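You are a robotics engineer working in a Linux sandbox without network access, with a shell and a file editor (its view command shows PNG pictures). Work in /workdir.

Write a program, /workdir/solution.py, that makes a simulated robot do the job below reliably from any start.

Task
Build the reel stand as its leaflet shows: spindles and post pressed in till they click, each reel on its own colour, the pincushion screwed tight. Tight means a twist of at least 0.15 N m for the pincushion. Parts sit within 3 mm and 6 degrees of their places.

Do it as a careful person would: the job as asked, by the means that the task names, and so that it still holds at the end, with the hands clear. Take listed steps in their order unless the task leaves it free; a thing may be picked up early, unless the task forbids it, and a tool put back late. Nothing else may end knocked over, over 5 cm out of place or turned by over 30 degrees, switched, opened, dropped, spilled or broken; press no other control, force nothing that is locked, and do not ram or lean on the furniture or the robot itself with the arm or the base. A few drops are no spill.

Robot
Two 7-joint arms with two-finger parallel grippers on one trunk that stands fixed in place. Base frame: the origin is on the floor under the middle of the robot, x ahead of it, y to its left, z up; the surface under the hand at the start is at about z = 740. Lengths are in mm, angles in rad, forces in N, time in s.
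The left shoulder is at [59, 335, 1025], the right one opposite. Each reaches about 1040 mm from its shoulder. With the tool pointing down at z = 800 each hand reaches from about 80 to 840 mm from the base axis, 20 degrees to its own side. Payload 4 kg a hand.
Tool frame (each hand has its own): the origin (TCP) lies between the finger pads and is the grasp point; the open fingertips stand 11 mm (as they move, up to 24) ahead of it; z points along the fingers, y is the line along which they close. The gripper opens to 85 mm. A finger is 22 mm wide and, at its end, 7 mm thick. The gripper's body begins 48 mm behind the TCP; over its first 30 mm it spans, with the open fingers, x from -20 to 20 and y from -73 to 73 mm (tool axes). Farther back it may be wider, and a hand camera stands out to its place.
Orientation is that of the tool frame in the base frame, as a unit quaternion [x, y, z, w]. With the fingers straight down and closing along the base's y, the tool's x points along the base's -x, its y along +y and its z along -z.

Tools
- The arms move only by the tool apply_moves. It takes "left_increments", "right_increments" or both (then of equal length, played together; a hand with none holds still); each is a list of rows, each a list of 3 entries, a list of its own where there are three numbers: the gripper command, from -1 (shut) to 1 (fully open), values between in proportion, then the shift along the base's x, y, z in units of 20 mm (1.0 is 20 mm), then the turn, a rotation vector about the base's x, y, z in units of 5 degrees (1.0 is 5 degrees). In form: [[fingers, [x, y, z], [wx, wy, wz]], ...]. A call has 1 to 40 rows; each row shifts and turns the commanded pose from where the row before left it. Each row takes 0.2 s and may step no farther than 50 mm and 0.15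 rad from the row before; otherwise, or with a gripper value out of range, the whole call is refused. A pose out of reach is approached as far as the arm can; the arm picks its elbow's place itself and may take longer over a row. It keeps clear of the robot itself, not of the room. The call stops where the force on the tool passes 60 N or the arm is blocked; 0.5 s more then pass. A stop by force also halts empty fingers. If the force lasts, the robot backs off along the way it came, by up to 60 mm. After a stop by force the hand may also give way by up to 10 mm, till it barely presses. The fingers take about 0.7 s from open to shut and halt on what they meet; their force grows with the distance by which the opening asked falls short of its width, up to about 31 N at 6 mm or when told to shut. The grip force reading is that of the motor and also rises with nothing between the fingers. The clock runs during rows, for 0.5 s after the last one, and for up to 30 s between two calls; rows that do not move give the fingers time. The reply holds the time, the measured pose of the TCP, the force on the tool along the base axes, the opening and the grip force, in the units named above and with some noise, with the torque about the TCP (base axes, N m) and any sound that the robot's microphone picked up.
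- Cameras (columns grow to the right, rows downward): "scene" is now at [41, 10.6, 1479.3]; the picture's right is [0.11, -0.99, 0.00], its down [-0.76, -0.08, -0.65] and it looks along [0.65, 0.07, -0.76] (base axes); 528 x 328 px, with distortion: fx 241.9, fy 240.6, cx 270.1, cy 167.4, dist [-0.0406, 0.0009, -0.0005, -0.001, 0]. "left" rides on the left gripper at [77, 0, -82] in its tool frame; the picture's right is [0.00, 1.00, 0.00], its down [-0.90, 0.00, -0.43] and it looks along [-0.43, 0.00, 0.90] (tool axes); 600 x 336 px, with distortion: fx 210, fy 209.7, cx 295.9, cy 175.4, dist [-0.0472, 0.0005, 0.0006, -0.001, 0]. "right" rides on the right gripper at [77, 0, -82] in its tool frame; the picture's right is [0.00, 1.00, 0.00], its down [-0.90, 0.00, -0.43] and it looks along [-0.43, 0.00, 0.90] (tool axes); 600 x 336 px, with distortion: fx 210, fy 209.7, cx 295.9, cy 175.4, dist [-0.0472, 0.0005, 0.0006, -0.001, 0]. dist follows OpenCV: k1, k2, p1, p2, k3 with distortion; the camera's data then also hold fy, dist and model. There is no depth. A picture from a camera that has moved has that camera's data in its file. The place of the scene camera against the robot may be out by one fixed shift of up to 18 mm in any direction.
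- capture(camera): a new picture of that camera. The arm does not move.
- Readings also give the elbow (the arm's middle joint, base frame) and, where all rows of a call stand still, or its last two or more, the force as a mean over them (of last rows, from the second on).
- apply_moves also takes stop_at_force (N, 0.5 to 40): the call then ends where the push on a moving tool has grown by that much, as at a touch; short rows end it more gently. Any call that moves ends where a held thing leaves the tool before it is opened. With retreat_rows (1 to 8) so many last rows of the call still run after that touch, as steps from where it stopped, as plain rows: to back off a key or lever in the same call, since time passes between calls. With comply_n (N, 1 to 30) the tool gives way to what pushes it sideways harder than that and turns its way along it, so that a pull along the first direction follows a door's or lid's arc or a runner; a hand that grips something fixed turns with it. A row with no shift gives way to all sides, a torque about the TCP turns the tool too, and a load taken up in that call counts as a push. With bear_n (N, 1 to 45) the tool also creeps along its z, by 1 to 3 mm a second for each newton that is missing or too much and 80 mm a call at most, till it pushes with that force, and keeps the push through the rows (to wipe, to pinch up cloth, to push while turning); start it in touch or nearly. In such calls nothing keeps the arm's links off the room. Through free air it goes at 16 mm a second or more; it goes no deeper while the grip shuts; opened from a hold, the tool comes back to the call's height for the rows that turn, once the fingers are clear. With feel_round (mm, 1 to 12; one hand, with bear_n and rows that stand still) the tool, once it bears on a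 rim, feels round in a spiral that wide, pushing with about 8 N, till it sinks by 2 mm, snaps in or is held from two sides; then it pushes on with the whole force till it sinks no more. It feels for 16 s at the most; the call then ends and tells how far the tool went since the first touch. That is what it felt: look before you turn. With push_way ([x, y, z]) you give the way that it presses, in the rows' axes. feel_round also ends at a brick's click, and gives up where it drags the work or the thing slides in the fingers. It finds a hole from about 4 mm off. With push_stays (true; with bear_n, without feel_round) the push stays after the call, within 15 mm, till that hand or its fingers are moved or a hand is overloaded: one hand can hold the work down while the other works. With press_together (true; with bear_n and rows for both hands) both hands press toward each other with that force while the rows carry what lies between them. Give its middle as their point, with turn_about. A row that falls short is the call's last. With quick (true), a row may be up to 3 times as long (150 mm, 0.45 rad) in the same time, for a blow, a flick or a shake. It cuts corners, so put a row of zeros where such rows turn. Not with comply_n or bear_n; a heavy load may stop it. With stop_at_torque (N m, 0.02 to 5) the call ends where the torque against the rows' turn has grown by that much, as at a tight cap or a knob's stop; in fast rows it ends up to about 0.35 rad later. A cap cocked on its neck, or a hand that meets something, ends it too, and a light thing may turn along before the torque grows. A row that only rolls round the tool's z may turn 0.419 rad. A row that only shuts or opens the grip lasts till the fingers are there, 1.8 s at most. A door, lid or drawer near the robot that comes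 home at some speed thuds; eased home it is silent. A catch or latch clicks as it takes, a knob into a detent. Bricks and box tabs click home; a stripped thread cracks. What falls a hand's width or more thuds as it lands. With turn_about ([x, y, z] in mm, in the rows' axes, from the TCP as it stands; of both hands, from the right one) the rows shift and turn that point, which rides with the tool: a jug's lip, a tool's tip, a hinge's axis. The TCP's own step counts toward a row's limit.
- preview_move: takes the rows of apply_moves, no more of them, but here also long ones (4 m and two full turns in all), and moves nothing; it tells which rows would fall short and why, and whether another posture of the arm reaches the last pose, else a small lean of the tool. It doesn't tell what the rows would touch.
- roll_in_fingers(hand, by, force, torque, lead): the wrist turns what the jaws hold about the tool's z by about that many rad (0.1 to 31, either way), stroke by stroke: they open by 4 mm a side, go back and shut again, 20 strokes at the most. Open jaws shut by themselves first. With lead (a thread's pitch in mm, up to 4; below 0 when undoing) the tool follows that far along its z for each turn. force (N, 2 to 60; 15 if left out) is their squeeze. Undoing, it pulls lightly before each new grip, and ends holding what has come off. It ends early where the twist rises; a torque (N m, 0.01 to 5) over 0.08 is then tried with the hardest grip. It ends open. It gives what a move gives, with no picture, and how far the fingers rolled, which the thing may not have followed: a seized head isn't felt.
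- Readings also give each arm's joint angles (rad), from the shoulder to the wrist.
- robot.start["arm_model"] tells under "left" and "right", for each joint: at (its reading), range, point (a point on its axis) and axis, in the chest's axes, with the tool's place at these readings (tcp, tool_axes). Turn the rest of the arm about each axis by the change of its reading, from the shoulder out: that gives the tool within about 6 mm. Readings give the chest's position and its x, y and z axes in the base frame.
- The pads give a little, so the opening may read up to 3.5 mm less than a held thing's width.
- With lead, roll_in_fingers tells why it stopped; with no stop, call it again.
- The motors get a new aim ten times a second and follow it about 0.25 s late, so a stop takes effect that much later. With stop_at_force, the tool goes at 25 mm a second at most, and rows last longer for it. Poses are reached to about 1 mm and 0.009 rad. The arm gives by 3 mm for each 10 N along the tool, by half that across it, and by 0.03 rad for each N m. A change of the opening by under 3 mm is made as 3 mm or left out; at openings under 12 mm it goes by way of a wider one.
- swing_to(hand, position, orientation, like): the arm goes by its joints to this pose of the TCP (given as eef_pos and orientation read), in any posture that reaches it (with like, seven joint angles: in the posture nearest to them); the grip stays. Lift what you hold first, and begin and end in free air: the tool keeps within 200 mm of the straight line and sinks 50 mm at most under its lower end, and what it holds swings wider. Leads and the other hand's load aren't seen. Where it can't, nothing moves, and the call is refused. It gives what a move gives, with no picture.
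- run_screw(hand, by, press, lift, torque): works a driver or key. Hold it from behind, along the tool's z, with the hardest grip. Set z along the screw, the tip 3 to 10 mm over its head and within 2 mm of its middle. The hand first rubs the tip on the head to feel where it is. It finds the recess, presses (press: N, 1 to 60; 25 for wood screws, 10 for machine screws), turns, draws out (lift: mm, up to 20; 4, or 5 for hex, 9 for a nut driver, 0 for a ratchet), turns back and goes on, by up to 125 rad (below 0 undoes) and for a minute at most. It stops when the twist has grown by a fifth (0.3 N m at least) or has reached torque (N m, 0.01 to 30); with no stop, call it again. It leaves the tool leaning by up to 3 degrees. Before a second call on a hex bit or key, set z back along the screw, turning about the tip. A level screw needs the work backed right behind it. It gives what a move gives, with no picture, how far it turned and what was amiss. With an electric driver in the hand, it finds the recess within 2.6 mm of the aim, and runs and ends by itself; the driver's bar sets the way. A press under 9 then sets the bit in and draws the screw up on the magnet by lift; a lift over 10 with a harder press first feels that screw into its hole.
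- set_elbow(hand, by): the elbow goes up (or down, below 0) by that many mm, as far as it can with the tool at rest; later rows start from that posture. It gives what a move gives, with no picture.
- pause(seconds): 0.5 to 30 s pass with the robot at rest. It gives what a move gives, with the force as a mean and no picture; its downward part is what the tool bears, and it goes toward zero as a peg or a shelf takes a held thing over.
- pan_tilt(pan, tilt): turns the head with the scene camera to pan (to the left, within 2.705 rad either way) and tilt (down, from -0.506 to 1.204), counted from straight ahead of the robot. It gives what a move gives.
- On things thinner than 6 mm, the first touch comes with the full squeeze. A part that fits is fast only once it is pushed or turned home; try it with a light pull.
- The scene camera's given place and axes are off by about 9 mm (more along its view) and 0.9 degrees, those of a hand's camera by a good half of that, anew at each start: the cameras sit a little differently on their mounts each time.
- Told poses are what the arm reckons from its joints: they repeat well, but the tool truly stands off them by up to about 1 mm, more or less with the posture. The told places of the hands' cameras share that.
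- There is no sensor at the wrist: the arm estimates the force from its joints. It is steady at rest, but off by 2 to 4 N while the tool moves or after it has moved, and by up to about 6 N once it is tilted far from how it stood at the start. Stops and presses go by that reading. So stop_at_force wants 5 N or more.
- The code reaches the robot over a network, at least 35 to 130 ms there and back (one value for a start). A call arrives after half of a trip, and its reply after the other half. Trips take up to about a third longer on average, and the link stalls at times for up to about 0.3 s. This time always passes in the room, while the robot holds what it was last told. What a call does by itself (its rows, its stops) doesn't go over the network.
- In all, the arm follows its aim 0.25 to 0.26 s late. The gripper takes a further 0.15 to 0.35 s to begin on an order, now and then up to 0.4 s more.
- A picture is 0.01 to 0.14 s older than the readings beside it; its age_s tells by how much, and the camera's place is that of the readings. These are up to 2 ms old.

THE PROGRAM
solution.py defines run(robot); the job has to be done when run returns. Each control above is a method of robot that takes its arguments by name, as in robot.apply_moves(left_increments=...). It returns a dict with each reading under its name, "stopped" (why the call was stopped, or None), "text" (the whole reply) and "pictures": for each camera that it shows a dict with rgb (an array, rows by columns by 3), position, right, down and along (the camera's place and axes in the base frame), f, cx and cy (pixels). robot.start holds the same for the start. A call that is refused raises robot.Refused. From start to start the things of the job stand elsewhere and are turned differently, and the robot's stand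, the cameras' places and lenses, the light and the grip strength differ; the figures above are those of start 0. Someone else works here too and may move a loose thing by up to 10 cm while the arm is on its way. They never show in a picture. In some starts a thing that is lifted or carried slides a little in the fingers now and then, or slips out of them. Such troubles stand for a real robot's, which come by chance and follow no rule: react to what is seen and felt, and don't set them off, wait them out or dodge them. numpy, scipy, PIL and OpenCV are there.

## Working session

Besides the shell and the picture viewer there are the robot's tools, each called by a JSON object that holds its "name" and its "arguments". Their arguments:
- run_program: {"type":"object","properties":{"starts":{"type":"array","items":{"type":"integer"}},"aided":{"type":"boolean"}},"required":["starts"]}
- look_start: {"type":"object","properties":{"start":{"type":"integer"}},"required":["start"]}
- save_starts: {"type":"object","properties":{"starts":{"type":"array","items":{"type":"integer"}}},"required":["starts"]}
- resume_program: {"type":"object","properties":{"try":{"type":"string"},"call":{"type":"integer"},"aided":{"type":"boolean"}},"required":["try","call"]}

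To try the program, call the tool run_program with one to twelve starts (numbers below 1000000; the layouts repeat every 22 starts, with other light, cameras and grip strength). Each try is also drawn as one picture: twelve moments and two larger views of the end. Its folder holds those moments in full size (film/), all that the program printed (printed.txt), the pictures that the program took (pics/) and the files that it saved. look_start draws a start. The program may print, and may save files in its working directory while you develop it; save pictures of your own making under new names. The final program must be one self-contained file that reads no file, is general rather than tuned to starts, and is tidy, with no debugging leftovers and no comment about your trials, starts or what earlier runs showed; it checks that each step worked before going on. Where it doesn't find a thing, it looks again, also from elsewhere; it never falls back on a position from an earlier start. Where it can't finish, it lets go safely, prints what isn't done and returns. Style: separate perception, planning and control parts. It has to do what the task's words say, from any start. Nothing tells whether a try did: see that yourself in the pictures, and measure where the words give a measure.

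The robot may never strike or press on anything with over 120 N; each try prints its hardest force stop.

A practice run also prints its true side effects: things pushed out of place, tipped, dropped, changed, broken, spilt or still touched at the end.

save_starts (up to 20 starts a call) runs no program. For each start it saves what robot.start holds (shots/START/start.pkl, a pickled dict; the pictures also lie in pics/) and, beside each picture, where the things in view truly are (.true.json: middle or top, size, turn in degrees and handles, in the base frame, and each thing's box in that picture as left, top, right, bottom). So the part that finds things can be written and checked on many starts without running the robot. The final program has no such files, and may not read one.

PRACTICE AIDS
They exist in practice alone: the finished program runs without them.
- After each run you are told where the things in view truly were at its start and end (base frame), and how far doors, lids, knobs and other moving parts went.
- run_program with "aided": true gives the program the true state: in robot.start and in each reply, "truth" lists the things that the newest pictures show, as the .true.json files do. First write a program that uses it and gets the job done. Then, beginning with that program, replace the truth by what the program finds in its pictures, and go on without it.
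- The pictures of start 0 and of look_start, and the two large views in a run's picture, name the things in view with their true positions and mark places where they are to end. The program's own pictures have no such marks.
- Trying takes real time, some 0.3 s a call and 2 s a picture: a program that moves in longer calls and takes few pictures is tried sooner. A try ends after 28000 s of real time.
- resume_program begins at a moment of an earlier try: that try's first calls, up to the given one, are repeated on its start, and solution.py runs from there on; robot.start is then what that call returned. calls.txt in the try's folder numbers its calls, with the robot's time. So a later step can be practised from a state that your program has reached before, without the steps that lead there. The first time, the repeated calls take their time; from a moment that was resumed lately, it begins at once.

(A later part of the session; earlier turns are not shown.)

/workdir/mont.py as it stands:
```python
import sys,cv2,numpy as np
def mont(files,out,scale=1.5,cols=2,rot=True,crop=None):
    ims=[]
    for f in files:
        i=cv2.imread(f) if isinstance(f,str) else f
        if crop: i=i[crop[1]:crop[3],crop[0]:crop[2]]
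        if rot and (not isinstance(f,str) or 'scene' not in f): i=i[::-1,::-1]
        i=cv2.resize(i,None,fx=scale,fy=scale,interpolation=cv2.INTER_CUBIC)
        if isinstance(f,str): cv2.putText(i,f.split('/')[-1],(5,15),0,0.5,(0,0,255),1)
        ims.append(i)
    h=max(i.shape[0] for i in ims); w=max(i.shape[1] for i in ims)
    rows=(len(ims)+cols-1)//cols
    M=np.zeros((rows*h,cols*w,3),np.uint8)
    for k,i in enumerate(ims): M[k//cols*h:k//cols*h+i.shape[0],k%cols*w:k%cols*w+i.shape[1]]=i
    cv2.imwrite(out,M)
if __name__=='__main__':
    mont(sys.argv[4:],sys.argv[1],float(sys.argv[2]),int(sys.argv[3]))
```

View /workdir/runs/045_start3317/film.png

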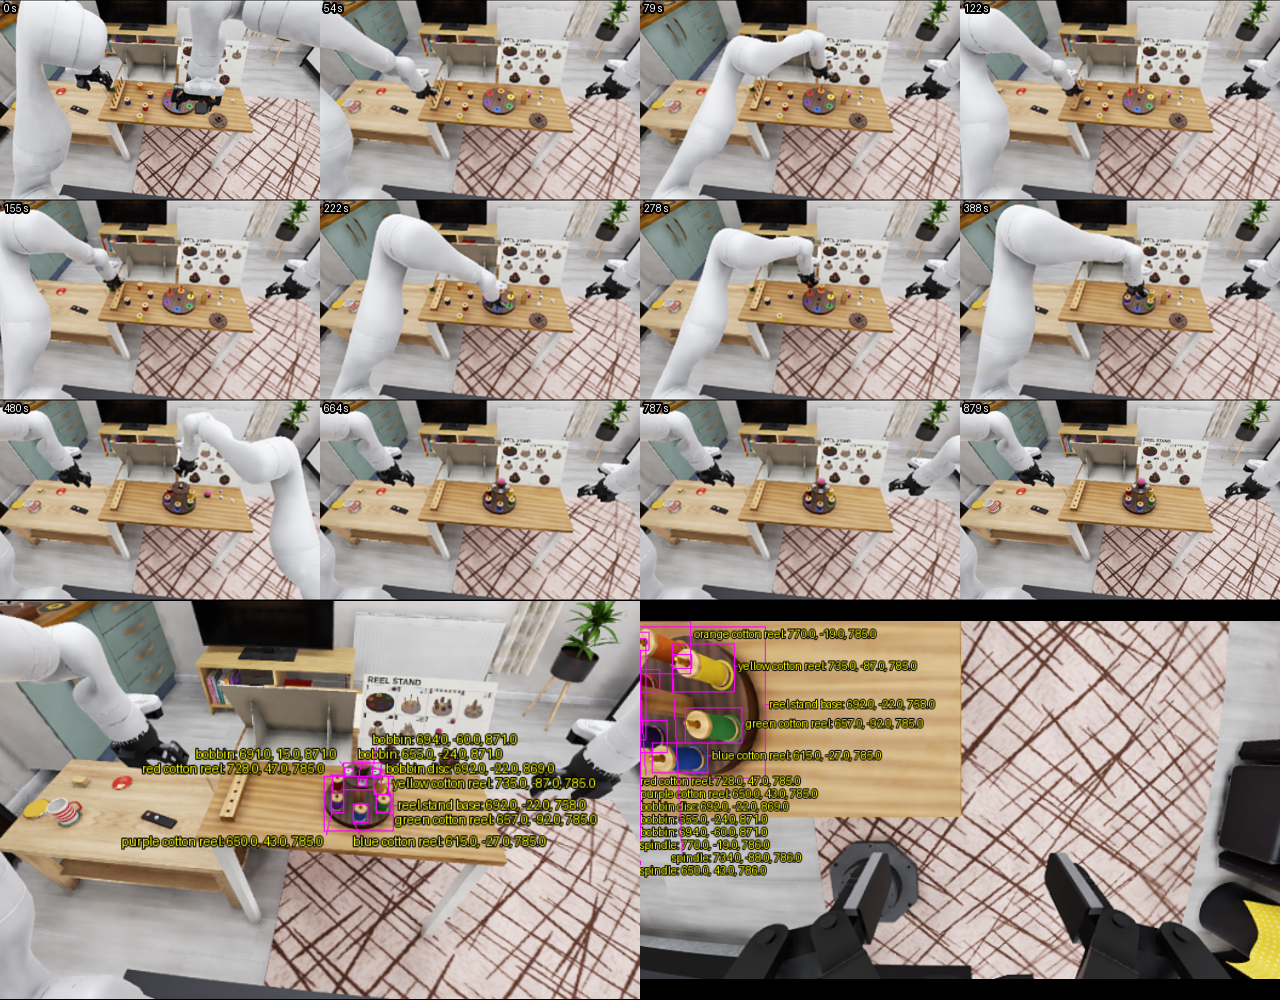

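```bash
cd /workdir && cat lg.py peek.py && python lg.py 045_start3317 365 407
```

```text
import pickle,sys,numpy as np,re
np.set_printoptions(suppress=True,precision=1,linewidth=200)
from scipy.spatial.transform import Rotation
def load(d): return pickle.load(open(f'/workdir/runs/{d}/log.pkl','rb'))
def line(i,e):
    n,kw,r,w=e
    w=w.replace('>follow','').replace('fill>','')
    if 'refused' in r: return f"{i} {n} REFUSED {r['refused'][:200]} {w}"
    if n=='capture': return f"{i} capture {kw['camera']} {w}"
    side='left' if ('left_increments' in kw or kw.get('hand')=='left') else 'right'
    rows=kw.get(side+'_increments')
    opt={k:v for k,v in kw.items() if k.startswith('stop') or k in('bear_n','feel_round')}
    R=Rotation.from_quat(r[side+'_orientation']); z=R.apply([0,0,1]); x=R.apply([1,0,0])
    a=lambda k:','.join(f'{v:.1f}' for v in r[side+k])
    return f"{i} t{r['t']:.0f} {side[0]} {'' if rows else n}{len(rows) if rows else ''} {list(opt.values()) or ''} p{a('_eef_pos')} y{np.degrees(np.arctan2(x[1],x[0])):.0f} F{a('_ft_force')} w{r[side+'_gripper_width']} {'STOP' if r['stopped'] else ''} {r.get('heard','')} {w}"
if __name__=='__main__':
    L=load(sys.argv[1]); a,b=(int(x) for x in sys.argv[2:4]) if len(sys.argv)>3 else (1,len(L))
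    pat=sys.argv[4] if len(sys.argv)>4 else ''
    for i in range(a,min(b,len(L))):
        s=line(i,L[i])
        if re.search(pat,s): print(s)
"""peek.py RUN:CALL ... : montage of raw captures (nearest capture at or before the call)."""
import sys,cv2,numpy as np,lg
from mont import mont
ims=[];L={}
for a in sys.argv[1:]:
    d,i=a.split(':'); i=int(i); L.setdefault(d,lg.load(d)); log=L[d]
    while log[i][0]!='capture': i-=1
    p=list(log[i][2]['pictures'].values())[0]; im=cv2.imdecode(p['rgb'],1)[:,:,::-1].copy()
    cv2.putText(im,f'{d} {i}',(5,15),0,0.5,(0,0,255),1); ims.append(im)
mont(ims,'v/a.png',1,2,rot=False)
365 t563 r 1  p644.7,-21.2,939.4 y19 F-0.8,-1.8,0.6 w20.7   put>insert>start_on_seat>aim>travel>move
366 capture right put>insert>start_on_seat>aim>look
367 t564 r 5 [6.0] p646.0,-20.7,919.1 y18 F-1.7,-1.9,-0.1 w20.7   put>insert>start_on_seat>approach>feel_to
368 t568 r 15 [6.0] p645.4,-20.8,896.1 y18 F-1.0,-2.2,0.3 w20.7   put>insert>start_on_seat>feel_to
369 t569 r 1 [6.0] p645.5,-20.3,893.2 y18 F-1.6,-1.4,1.1 w20.7   put>insert>slide_home>feel_down>feel_to
370 t570 r 1  p646.2,-20.7,892.6 y18 F-1.1,-1.5,-0.4 w31.4   put>release>set_opening
371 t571 r 4  p645.7,-21.2,937.9 y18 F0.0,-2.2,0.7 w31.4   put>rise>move
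372 capture right put>sits>look
373 t574 r 6  p752.8,-203.5,932.6 y11 F-1.2,-1.5,-0.8 w54.4   take>seize>travel>move
374 t575 r 5  p752.3,-206.0,822.2 y10 F-1.4,-2.3,0.9 w54.4   take>seize>travel>move
375 capture right take>seize>confirm>look
376 t578 r 11 [6.0] p752.6,-205.9,771.5 y11 F-0.8,-2.6,-0.1 w54.4   take>seize>feel_to
377 capture right take>seize>confirm>look
378 t579 r 1  p751.7,-205.8,771.5 y11 F-0.7,-1.8,0.1 w54.4   take>seize>move
379 t581 r 1  p751.7,-205.7,771.6 y11 F-0.9,-1.6,0.1 w44.0   take>seize>grip>set_opening
380 t582 r 3  p751.2,-205.9,797.2 y11 F-0.3,-2.0,0.5 w44.0   take>rise>move
381 t584 r 5  p751.5,-205.4,946.6 y11 F-0.6,-1.5,-1.4 w44.0   put>insert>start_on_seat>aim>travel>rise>move
382 t585 r 5  p684.8,-27.3,948.4 y42 F-1.2,-1.3,-1.1 w44.0   put>insert>start_on_seat>aim>travel>move
383 capture right put>insert>start_on_seat>aim>look
384 t587 r 4 [6.0] p684.0,-26.3,929.6 y41 F-0.8,-2.2,-0.4 w44.0   put>insert>start_on_seat>approach>feel_to
385 t590 r 15 [6.0] p684.8,-26.9,918.0 y41 F0.2,-3.5,-5.2 w44.0 STOP  put>insert>start_on_seat>feel_to
386 t592 r 7  p683.2,-24.0,918.0 y11 F-0.6,-2.2,-0.7 w44.0   put>insert>start_on_seat>catch_thread
387 t592 r 1  p683.2,-23.9,918.0 y11 F-0.2,-3.1,-5.7 w44.0   put>insert>start_on_seat>catch_thread>ease
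388 t593 r 2  p683.1,-23.8,921.5 y11 F-0.1,-1.9,-9.8 w44.0   put>insert>start_on_seat>catch_thread>is_held_down
389 t594 r 1  p682.9,-23.4,918.5 y11 F-0.6,-1.8,-9.8 w44.0   put>insert>start_on_seat>catch_thread>is_held_down
390 t596 r 4  p684.8,-27.1,921.3 y41 F0.6,-1.7,0.2 w44.0   put>insert>start_on_seat>catch_thread
391 t598 r 1  p684.9,-27.5,924.8 y41 F-0.5,-1.5,0.6 w44.0   put>insert>start_on_seat>catch_thread>ease
392 t601 r 16  p685.1,-27.2,921.3 y41 F-0.7,-0.8,1.2 w44.0   put>insert>start_on_seat>wiggle
393 t603 r 10 [6.0] p685.5,-26.9,918.7 y41 F0.2,-2.1,1.0 w44.0 STOP  put>insert>start_on_seat>feel_to
394 t605 r 7  p685.4,-23.5,918.0 y11 F0.6,0.1,2.2 w44.0   put>insert>start_on_seat>catch_thread
395 t606 r 1  p685.4,-23.6,918.0 y11 F-0.3,-0.9,0.5 w44.0   put>insert>start_on_seat>catch_thread>ease
396 t606 r 2  p685.0,-23.8,918.1 y11 F0.8,-0.7,-5.1 w44.0   put>insert>start_on_seat>catch_thread>is_held_down
397 t607 r 1  p685.2,-23.8,918.0 y11 F0.3,-1.4,0.1 w44.0   put>insert>start_on_seat>catch_thread>is_held_down
398 t608 r 1  p685.1,-23.8,917.9 y11 F-0.8,-2.1,0.4 w54.0   put>release>set_opening
399 t610 r 5  p684.6,-23.6,990.9 y11 F-1.5,-2.0,-0.5 w54.0   put>rise>move
400 capture right put>sits>look
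401 t611 r 2  p640.9,-25.1,985.3 y2 F-0.3,-2.6,0.8 w54.0   put>sits>look_from>travel>move
402 capture right put>sits>look_from>look
403 t614 r 7  p657.4,-59.0,984.1 y51 F-0.3,-2.1,-0.6 w54.0   put>sits>look_from>travel>move
404 t615 r 1  p658.7,-59.8,985.5 y51 F-1.5,-2.2,-0.7 w54.0   put>sits>look_from>travel>move
405 capture right put>sits>look_from>look
406 t617 r 8  p609.9,-350.8,984.9 y0 F-0.9,-1.6,0.8 w84.7   look_again>sweep_views>look_from>travel>move
```

```bash
cd /workdir && cat replay.py dev.py | head -120; cat src/d_parts.py
```

```text
"""Replays a recorded try against the solution.py that was run (or the current one)."""
import importlib.util,cv2,sys,pickle
from lg import load
class End(BaseException): pass
class Fake:
    class Refused(Exception): pass
    def __init__(s,log,until=None):
        s.log=log; s.i=0; s.start=s.dec(log[0][2]); s.until=until or len(log)
    def dec(s,r):
        r=dict(r)
        if 'pictures' in r: r['pictures']={c:{**p,'rgb':cv2.imdecode(p['rgb'],1)} for c,p in r['pictures'].items()}
        return r
    def __getattr__(s,name):
        def call(**kw):
            s.i+=1
            if s.i>=s.until: raise End()
            n,k,r,w=s.log[s.i]
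            if n!=name: print('MISMATCH',s.i,n,name); raise End()
            if 'refused' in r: raise s.Refused(r['refused'])
            return s.dec(r)
        return call
def module(d):
    sp=importlib.util.spec_from_file_location('sol',f'/workdir/runs/{d}/solution.py'); m=importlib.util.module_from_spec(sp); sys.modules['sol']=m; sp.loader.exec_module(m); return m
def states(d,quiet=True):
    """Replays, and gives for each capture: the view and a snapshot of the things."""
    import os,io,contextlib
    f=f'/workdir/runs/{d}/states.pkl'
    if os.path.exists(f): return pickle.load(open(f,'rb'))
    m=module(d); fake=Fake(load(d)); out={}
    b=m.Builder(fake); look=m.Arm.look
    P=lambda p:(p.pos.copy(),p.rot.as_quat())
    T=lambda t:t and (t.kind,P(t.pose),t.ring)
    def spy(arm,*a,**k):
        v=look(arm,*a,**k)
        out[fake.i]=dict(side=arm.side,tool=P(arm.pose),opening=arm.opening,mount=arm.mount.copy(),held=T(arm.held),base=T(b.base),rack=T(b.rack),loose=[T(t) for t in b.loose],mounted=[T(t) for t in b.mounted],where=fake.log[fake.i][3],table=b.table and ((b.table.low,b.table.high,b.table.back) if hasattr(b.table,'low') else (b.table.outline[:,0].min(0),b.table.outline[:,0].max(0),b.table.back)),hues=b.hues)
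        return v
    m.Arm.look=spy
    with contextlib.redirect_stdout(io.StringIO()):
        try: b.build()
        except End: pass
        except Exception as e: print('EXC',e,file=sys.stderr)
    last={s['side']:s['mount'] for s in out.values()}
    for s in out.values():
        if not s['mount'].any(): s['mount']=last[s['side']]
    if fake.i<len(fake.log)-1: print('replayed only',fake.i,len(fake.log))
    pickle.dump(out,open(f,'wb')); return out
if __name__=='__main__':
    for d in sys.argv[1:]: print(d,len(states(d)))
import pickle,cv2,sys,glob,time
for f in sorted(glob.glob('/workdir/src/[a-z]_*.py')): exec(compile(open(f).read(),f,'exec'))
from mont import mont
np.set_printoptions(suppress=True,precision=2,linewidth=170)
def mk(p,mount=np.zeros(6)):
    p={'tag':'','width':85,**p}
    v=View(p,Pose(np.array(p['tcp'],float),Rotation.from_quat(p['quat'])),p['width'],mount); v.tag=p['tag']; v.truth=p.get('truth'); v.cam=p['cam']; return v
def draw(v,items,k=4,half=None,centre=None,gamma=0.8,text=''):
    """items: list of (edges,pose,things)"""
    pts=[]
    for edges,pose,things in items:
        e=in_sight(v,edges,pose,things)
        if e: pts.append(v.project(pose(np.vstack([x.points for x in e]))))
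    pts=np.vstack(pts) if pts else np.zeros((0,2))
    if centre is None: centre=(pts.min(0)+pts.max(0))/2 if len(pts) else np.array([300,170])
    if half is None: half=200//k
    o=np.round(centre-half).astype(int)
    pad=cv2.copyMakeBorder(v.rgb,400,400,400,400,cv2.BORDER_CONSTANT)
    o=np.clip(o,-400,[600,336])
    im=pad[o[1]+400:o[1]+400+2*half,o[0]+400:o[0]+400+2*half]
    im=(255*np.clip(im,0,1)**gamma).astype(np.uint8)[:,:,::-1]
    im=cv2.resize(im,None,fx=k,fy=k,interpolation=cv2.INTER_CUBIC)
    for q in (pts-o+0.5)*k-0.5: cv2.circle(im,tuple(np.round(q).astype(int).tolist()),1,(255,255,0),-1)
    cv2.putText(im,text,(3,12),0,0.45,(0,0,255),1)
    return im

import replay as _rp, lg as _lg
from types import SimpleNamespace as _NS
_logs={}
def state(d,i):
    if d not in _logs: _logs[d]=(_lg.load(d),_rp.states(d))
    L,S=_logs[d]; s=S[i]
    P=lambda p:Pose(p[0].copy(),Rotation.from_quat(p[1]))
    T=lambda t:t and Thing(t[0],P(t[1]),t[2])
    p=L[i][2]['pictures'][s['side']]
    v=View({**p,'rgb':cv2.imdecode(p['rgb'],1)},P(s['tool']),s['opening'],s['mount'])
    n=_NS(v=v,held=T(s['held']),base=T(s['base']),rack=T(s['rack']),loose=[T(t) for t in s['loose']],mounted=[T(t) for t in s['mounted']],where=s['where'],i=i,side=s['side'],table=s['table'] and (Table(*s['table']) if len(s['table'])==3 else Table(s['table'][0][:,0].min(0),s['table'][0][:,0].max(0),s['table'][1])),hues=s['hues'])
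    n.things=[t for t in [n.base,n.rack]+n.loose+n.mounted if t]
    return n
def caps(d,pat=''):
    import re
    return [i for i,s in _rp.states(d).items() if re.search(pat,s['where'])]
# ======================================================================================
# Perception: the parts
# ======================================================================================

RACK_HOLES = np.outer(np.arange(6) - 2.5, [RACK_PITCH, 0, 0])
RACK_RIM = corners(1, RACK_TOP) * [122, 20, 1]
OUTLINES = {
    "base": [circle(21.3, BASE_TOP, "vivid", hole, 24) for hole in HOLES]
            + [circle(105, BASE_TOP, "dull", count=90)],
    "rack": [line(RACK_RIM[k - 1], RACK_RIM[k], "blue", 8 if k % 2 else 30) for k in range(4)],
    "spindle": [circle(2.1, SPINDLE_LENGTH, "green", count=16)],
    "reel": [circle(18, REEL_HEIGHT), circle(5, REEL_HEIGHT, "dark", count=24)],
    "post": square(14, POST_SHOULDER) + square(8, POST_NECK - 1.5, count=5) + square(14, 0)
            + uprights(14, 0, POST_SHOULDER) + uprights(8, POST_SHOULDER, POST_NECK, 3)
            + [circle(3, POST_HEIGHT, count=12)],
    "disc": [circle(52, DISC_PLATE, count=48)] + square(8.5, DISC_HEIGHT, "dark", 5)
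            + [circle(1.7, DISC_HEIGHT, "green", pin, 10) for pin in PINS],
    "bobbin": [circle(10.5, BOBBIN_HEIGHT), circle(3.2, BOBBIN_HEIGHT, "dark", count=18)],
    "cushion": [Dome(22.3, 17, CUSHION_RIM, "pink")],
}
FOOT_OUTLINES = {
    "spindle": [circle(4, 2, "brass", count=32)],
    "reel": [circle(18, 0, "wood")],
    "bobbin": [circle(10.5, 0, "light")],
}
LYING_OUTLINES = {
    "spindle": flanks(4.2, 0, SPINDLE_LENGTH, "brass") + flanks(4, 0, SPINDLE_LENGTH, "green", 37)
               + [line((-4, 2, 2), (-4, -2, 2), "green", 10), line((-4, -2, 73), (-4, 2, 73), "green", 10)],
    "reel": flanks(16.5, FLANGE, REEL_HEIGHT - FLANGE)
            + [circle(18, z, count=24) for z in (0, FLANGE, REEL_HEIGHT - FLANGE, REEL_HEIGHT)],
    "post": OUTLINES["post"],
    "cushion": OUTLINES["cushion"] + flanks(22, 0, CUSHION_RIM) + [circle(22, z) for z in (0, 20)],
}
SYMMETRY = {"base": 60, "rack": 180, "post": 90, "disc": 90}
SURE = 0.45  # the share of an outline that has to be met
FAIR = 0.3  # the same where the outline is faint, or so close that its edges are soft


def lightness(rgb):
    return rgb.mean(-1)


def blueness(rgb):
    return rgb[..., 2].copy()


def greyness(rgb):
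    return rgb.min(-1) / (rgb.max(-1) + 0.05)


def pinkness(rgb):
    return np.minimum(rgb[..., 0] - rgb[..., 1], 2 * (rgb[..., 2] - rgb[..., 1]))


def yellowness(rgb):
    return rgb[..., 1] - rgb[..., 2]


def dyedness(rgb):
    """How far a colour is from that of wood, whatever the light on it."""
    return np.linalg.norm(rgb / (rgb.sum(-1, keepdims=True) + 0.05) - WOOD / WOOD.sum(), axis=-1).astype(np.float32)


def nearest_views(views, point, count, things=()):
    """The views that show a point from closest by."""
    good = [view for view in views if view.shows(point + around(5, 5), things).mean() > 0.7]
    return sorted(good, key=lambda view: np.linalg.norm(view.camera.pos - point))[:count]


def settle(views, thing, reach, things=(), swing=0):
    """Fits a thing at rest to the views, up to reach mm and swing degrees from its pose.

    Gives the pose and the share of the outline that was met.
    """
    edges, pose = (LYING_OUTLINES if thing.lies else OUTLINES)[thing.kind], thing.pose
    others, turns = [other for other in things if other is not thing], thing.lies or thing.kind in SYMMETRY
    shifts, best = around(reach, 1.0 if reach < 7 or thing.kind == "spindle" else 1.5), -np.inf
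    for angle in np.arange(-swing, swing + 1, 5.0) if turns else [0.0]:
        tried = thing.pose.turned(turn(angle), thing.middle)
        scores = edge_scores(views, edges, tried, shifts, others, thing.kind)
        if scores.max() > best:
            best, pose = scores.max(), tried.shifted(shifts[scores.argmax()])
    ways = play((3, 3, 0), (0, 0, 4 * turns))
    return fit(views, edges, pose, ways, 2.5, others, thing.kind, pose(thing.height / 2 * UP))


def settle_fallen(views, thing, things):
    """The same for a fallen thing, in views from several sides; a long one may be propped up at one end."""
    others = [other for other in things if other is not thing]
    flat, propped = settle(views, thing, 12, others, 10), []
    for lean in np.radians([-32, -20, 20, 32]) if thing.kind in ("spindle", "post") else ():
        pose = flat[0] * Pose(np.zeros(3), Rotation.from_rotvec([0, lean, 0]))
        level = TABLE_Z + SOLIDS[thing.kind][0].half[0] + thing.height / 2 * abs(np.sin(lean))
        middle = np.r_[flat[0](thing.height / 2 * UP)[:2], level]
        pose, _ = settle(views, Thing(thing.kind, pose.shifted(middle - pose(thing.height / 2 * UP))), 12, others, 10)
        ways = np.vstack([play((3, 3, 4), (0, 0, 4)), play(swing=(0, 6, 0), axes=pose.rot)])
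        propped.append(fit(views, LYING_OUTLINES[thing.kind], pose, ways, 3, others, thing.kind, middle))
    print("fallen", round(flat[1], 2), [(round(p.tilt), round(m, 2)) for p, m in propped])  # DEBUG
    clear = [(pose, met) for pose, met in propped if met > flat[1] + 0.12 and abs(pose.tilt - 90) > 12]
    return max([flat] + clear, key=itemgetter(1))


def spot_standing(views, kind, floor):
    """Places at a height above the table that look like a standing thing of that kind.

    Gives each as a thing, a score, and how far off its place and turn may be.
    """
    chart = Chart(2.0)

    def stands_out(height, *rings):
        return chart.standing_out(views, floor + height, *rings)

    if kind == "reel":
        score = np.minimum(stands_out(REEL_HEIGHT, lightness, (7, 16), (0, 3.5), 0.3),
                           2 * stands_out(REEL_HEIGHT, blueness, (8, 16), (20, 26), 0.1))
    elif kind == "bobbin":
        score = np.minimum(stands_out(BOBBIN_HEIGHT, greyness, (4, 9), (14, 20), 0.3),
                           stands_out(BOBBIN_HEIGHT, lightness, (5, 9), (0, 2), 0.15))
    elif kind == "disc":
        score = stands_out(DISC_HEIGHT, lightness, (20, 48), (0, 7), 0.1)
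        if not floor:
            score = np.minimum(score, stands_out(DISC_PLATE, vividness, (57, 66), (20, 48), 0.25))
    elif kind == "cushion":
        score = stands_out(CUSHION_RIM + 3, pinkness, (0, 20), (25, 32), 0.7)
    elif kind == "post":
        sides = np.mean([stands_out(z, blueness, (22, 30), (0, 10), 0.1) for z in (20, 50, 80)], 0)
        score = np.minimum(sides + 0.25, stands_out(POST_HEIGHT - 4, greyness, (0, 3), (7, 13), 0.2))
    else:
        return []
    return [(Thing(kind, upright(place + floor * UP)), score, 4, 45)
            for place, score in chart.peaks(score, 0.4, 1.6 * Thing(kind, upright(UP)).radius)]


def spot_lying(views, kind, floor):
    """The same for a thing that lies on its side."""
    chart = Chart(2.0)
    stands_out = partial(chart.standing_out, views, floor + SOLIDS[kind][0].half[0])
    if kind == "reel":
        score = stands_out(dyedness, (0, 14), (23, 29), 0.12)
        return [(lying(kind, place + floor * UP, 0), s, 4, 90) for place, s in chart.peaks(score, 0.4, 30)]
    if kind == "cushion":
        score = stands_out(pinkness, (0, 12), (24, 30), 0.7)
        return [(lying(kind, place - 10 * heading(yaw) + floor * UP, yaw), s, 6, 20)
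                for place, s in chart.peaks(score, 0.4, 40) for yaw in range(0, 360, 45)]
    if kind not in LYING_OUTLINES:
        return []
    rings = (yellowness, (0, 2), (6, 10), 0.25, 34) if kind == "spindle" else (blueness, (0, 11), (17, 22), 0.22, 34)
    yaws = np.arange(0, 180, 7.5)
    scores = np.array([stands_out(*rings, yaw) for yaw in yaws])
    found = []
    for place, score in chart.peaks(scores.max(0), 0.4, 40):
        yaw = yaws[scores[:, abs(chart.xs - place[0]).argmin(), abs(chart.ys - place[1]).argmin()].argmax()]
        ways = [(yaw, 0)] if kind == "spindle" else [(yaw, 17), (yaw + 180, 17)]
        found += [(lying(kind, place + neck * heading(way) + floor * UP, way), score, 6, 5) for way, neck in ways]
    return found


def find_things(views, kind, count, table, known, thorough):
    """Up to count things of a kind, clear of the known ones.

    They stand on the table. Where too few plainly do, a thorough search goes on to things that
    have fallen over or landed on the base or the disc.
    """
    floors = [None] + [thing for thing in known if thing.kind in ("base", "disc")]
    found = {}
    for floor, spot in product(floors, (spot_standing, spot_lying)):
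        height = floor.pose(SOLIDS[floor.kind][0].high * UP)[2] - TABLE_Z if floor else 0
        for thing, score, reach, swing in spot(views, kind, height):
            inset = floor.radius - np.hypot(*(thing.middle - floor.middle)[:2]) if floor \
                else table.inset(thing.middle) + (0 if thing.lies else 25)
            if inset > 0 and not any(overlap(thing, other) for other in known if other is not floor):
                thing.pose, met = settle(nearest_views(views, thing.top, 3, known), thing, reach, known, swing)
                if DBG is not None: DBG.append((thing, score, met))  # DEBUG
                if met > SURE:
                    found[thing] = met * score * (1 if inset > 17 else 0.5)
        if not thorough or sum(worth > 0.6 for worth in found.values()) >= count:
            break
    things = []
    for thing in sorted(found, key=found.get, reverse=True):
        if not any(overlap(thing, other) for other in things):
            things.append(thing)
    return things[:count]


DBG = None  # DEBUG
def overlap(thing, other):
    return other.distance(thing.middle if thing.lies else thing.pose(8 * UP)) < 0.6 * thing.radius


def find_rack(views):
    """The block that holds the spindles, found by its row of holes, or None."""
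    chart = Chart(2.0)
    holes = chart.standing_out(views, RACK_TOP, blueness, (8, 16), (0, 4), 0.25)
    pose = chart.pattern(holes, RACK_HOLES, range(-90, 90, 1), 0.45)
    if pose is None:
        return None
    rack = Thing("rack", pose)
    rack.pose, met = settle(nearest_views(views, rack.top, 3), rack, 4)
    return rack if met > SURE else None


def rack_seats(rack):
    return [upright(foot) for foot in rack.pose(RACK_HOLES + RACK_FLOOR * UP)]


def find_spindles(views, rack, count, table, known, thorough):
    """The spindles in the rack, whose holes don't show black, and any that lie about."""
    def filled(spindle):
        mouth = spindle.pose((RACK_TOP - RACK_FLOOR) * UP)
        return np.median([view.sample(view.project(mouth + around(1.5, 1.5)))[:, 0].mean()
                          for view in nearest_views(views, mouth, 3)] or 0)

    standing = sorted((Thing("spindle", seat) for seat in rack_seats(rack)), key=filled, reverse=True)[:count]
    doubtful = sum(filled(spindle) < 0.34 for spindle in standing)
    fallen = find_things(views, "spindle", doubtful, table, known, True) if doubtful and thorough else []
    return standing[:count - len(fallen)] + fallen


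def settle_spindle(view, spindle, reach):
    """The pose of a spindle in the rack, leaning in its hole as its top shows, and the share met."""
    standing = Thing("spindle", upright(spindle.pose.pos))
    pose, met = settle([view], standing, reach)
    hole = standing.pose(10 * UP)
    return standing.pose.turned(tipping(pose(SPINDLE_LENGTH * UP) - hole), hole), met


def dome_first(views, spindle, carried):
    """The pose of a lying spindle with its domed end as its top.

    The sheen fades sooner at the dome than at the flat foot. In doubt it has toppled the way it
    was carried.
    """
    along = np.arange(SPINDLE_LENGTH - 7, SPINDLE_LENGTH + 6, 0.25)
    strip = plane(np.arange(-3, 3.1, 0.5), along, 0)[..., [2, 0, 1]]

    def fading(view, pose):
        _, green, blue = np.diff(view.sample(view.project(pose(strip))).mean(0), axis=0).T
        outline, sheen = (np.average(along[1:], weights=np.maximum(step, 1e-6) ** 3) for step in (blue, -green))
        return outline - sheen

    pose, other = spindle.pose, spindle.end_for_end
    lead = np.median([fading(view, pose) - fading(view, other) for view in views])
    print("lead", round(lead, 2), round(pose.rot.apply(UP) @ carried / np.linalg.norm(carried), 2))  # DEBUG
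    return pose if lead + 0.3 * pose.rot.apply(UP) @ carried / np.linalg.norm(carried) > 0 else other


def shows_dome(view, spindle):
    """Whether a spindle's top, seen from close by, has a dome's small bright spot; the flat foot has none."""
    spots = spindle.top + around(7, 0.5)[:, None]
    inner, outer = (view.sample(view.project(spots + circle(r, 0, count=12).points))[..., 1] for r in (1, 3.5))
    print("spot", round(float((inner.mean(1) - outer.max(1)).max()), 2))  # DEBUG
    return (inner.mean(1) - outer.max(1)).max() > 0.17


def hue(rgb):
    red, green, blue = rgb
    return np.degrees(np.arctan2(np.sqrt(3) * (green - blue), 2 * red - green - blue))


def seen_hue(views, points, things):
    """The hue of the more vivid half of what the views show at these points."""
    rgb = np.vstack([view.sample(view.project(points))[view.shows(points, things)] for view in views])
    purity = 1 - greyness(rgb)
    return hue(np.median(rgb[purity >= np.median(purity)], 0)) if len(rgb) > 5 else np.nan


def thread_hues(views, base):
    """The hue of the thread that belongs on each ring; from orange to green it is redder than the paint."""
    paint = np.array([seen_hue(views, hole + circle(14, BASE_TOP).points, []) for hole in base(HOLES)])
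    return paint - np.interp(paint, (3, 33, 52, 120, 180), (0, 13, 9, 10, 0))


def name_reels(views, reels, hues, free, things):
    """Gives each reel the number of one of the free rings, unless another ring's hue is clearly nearer."""
    thread = np.vstack([circle(16.5, z).points for z in (14, 20, 26, 32)])
    own = np.array([seen_hue(views, reel.pose(thread), things) for reel in reels])
    apart = np.nan_to_num(abs(wrap(own[:, None] - hues)), nan=90.0)
    alike = apart < apart.min(1, keepdims=True) + 10
    costs = np.where(alike, np.log1p((apart / 6) ** 2), 20)
    for reel, k in zip(*linear_sum_assignment(costs[:, free])):
        if alike[reel, free[k]]:
            reels[reel].ring = free[k]


def align_with_tenon(views, base):
    """The base's pose, turned by whole ring steps so that its axes are those of the square tenon."""
    near = nearest_views(views, base(TENON_TOP * UP), 4)
    edges = square(7, TENON_TOP) + square(8, BASE_TOP)
    poses = [base.turned(turn(angle), base.pos) for angle in (0, 60, 120)]
    return max(poses, key=lambda pose: edge_scores(near, edges, pose, around(1), kind="base").max())


@dataclass
class Table:
    """Two opposite corners of the table top, and how far ahead the cards at its back begin."""
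    low: np.ndarray
    high: np.ndarray
    back: float

    def inset(self, place):
        """How far a place lies inside the table's edges."""
        return min(*(place[:2] - self.low), *(self.high - place[:2]))

    def gap_to_cards(self, points):
        return self.back + 0.2 * (points[..., 2] - TABLE_Z) - points[..., 0]


def find_table(views, base):
    chart = Chart(3.0)
    wood = paper = seen = 0
    for view in views:
        rgb, valid = chart.lay(view, 0, view.rgb)
        shares = rgb / (rgb[..., :1] + 1e-3)
        wood = wood + valid * (abs(shares - WOOD / WOOD[0]).max(-1) < 0.1)
        paper = paper + valid * (greyness(rgb) > 0.65)
        seen = seen + valid
    wood, paper = (ndimage.binary_opening(a > 0.5 * seen, np.ones((4, 4))) for a in (wood, paper))
    patches = ndimage.label(ndimage.binary_closing(wood, np.ones((3, 3))))[0]
    near = np.hypot(chart.xs[:, None] - base.pos[0], chart.ys - base.pos[1]) < 200
    rows, columns = np.nonzero(np.isin(patches, np.unique(patches[near & wood])) & wood)
    top = np.stack([chart.xs[rows], chart.ys[columns]], -1)
    cards = paper & (chart.xs[:, None] > base.pos[0] + 90) & (abs(chart.ys - base.pos[1]) < 330)
    back = chart.xs[cards.sum(1) > 15]
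    return Table(top.min(0), top.max(0), back.min() if len(back) else np.inf)


def stand_outline(eye, base, mounted):
    """The edges of the base and of the parts on it, in the base's frame."""
    edges = list(OUTLINES["base"])
    for part in mounted:
        local = base.pose.inv() * part.pose
        for edge in (edge.seen_from(part.pose.inv()(eye)) for edge in OUTLINES[part.kind]):
            edges.append(replace(edge, points=local(edge.points), tangents=local.rot.apply(edge.tangents)))
    return edges


def fit_stand(views, base, mounted, others, turns=(0,), shift=np.zeros(3)):
    """The pose of the base by its own outline and those of the parts on it, and the share met.

    It may have moved by about that shift, and turned by about one of the turns.
    """
    edges, fits = stand_outline(views[0].camera.pos, base, mounted), []
    for angle in turns:
        stand = [replace(part, pose=part.pose.turned(turn(angle), base.pose.pos).shifted(shift))
                 for part in [base] + mounted]
        fits.append(fit(views, edges, stand[0].pose, play((3, 3, 1), (0, 0, 3)), 5, stand + others))
        if fits[-1][1] > 0.7:
            break
    return max(fits, key=lambda found: found[1])


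def find_stand(views, base, mounted):
    """The pose of the base after it may have been pushed aside, and the share met."""
    chart = Chart(3.0)
    rim = chart.standing_out(views, BASE_TOP, vividness, (108, 118), (96, 103), 0.2)
    rim[np.hypot(chart.xs[:, None] - base.pose.pos[0], chart.ys - base.pose.pos[1]) > 130] = 0
    shifts = [np.zeros(3)] + [(place - base.pose.pos) * [1, 1, 0] for place, _ in chart.peaks(rim, 0.2, 12)[:2]]
    turns = sorted(np.arange(-24, 25, 6), key=abs)
    fits = [fit_stand(views, base, mounted, [], turns, shift) for shift in shifts] if views else []
    return max(fits, key=lambda found: found[1], default=(base.pose, 0.0))


def fit_held(view, kind, hold):
    """How a held thing sits in the fingers: its pose in the tool frame and the share met.

    It may have slid down between the pads or swung about the line on which they close; that is
    believed only where it explains the picture clearly better.
    """
    edges = OUTLINES[kind] + FOOT_OUTLINES.get(kind, [])
    pivot, level = view.tool(PAD_MIDDLE), turn(view.tool.yaw)
    ways = play((0.7, 0.5, 0.4), (0.5, 1, 0.3), level)
    refine = partial(fit, [view], edges, ways=ways, reach=2, kind=kind, pivot=pivot)
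    slides = np.array([(x, 0, z) for x in np.arange(-4, 4.5) for z in np.arange(-26, 3.0)])
    best = -np.inf
    for swing in np.arange(-14, 15, 2.0):
        swung = (view.tool * hold).turned(Rotation.from_rotvec(level.apply([0, np.radians(swing), 0])), pivot)
        scores = edge_scores([view], edges, swung, level.apply(slides), kind=kind)
        scores -= 0.05 * np.linalg.norm(slides / [1.2, 1, 7], axis=1) + 0.02 * abs(swing)
        if scores.max() > best:
            best, slid = scores.max(), swung.shifted(level.apply(slides[scores.argmax()]))
    kept, moved = refine(view.tool * hold), refine(slid)
    pose, met = moved if moved[1] > kept[1] + 0.15 else kept
    return view.tool.inv() * pose, met
```

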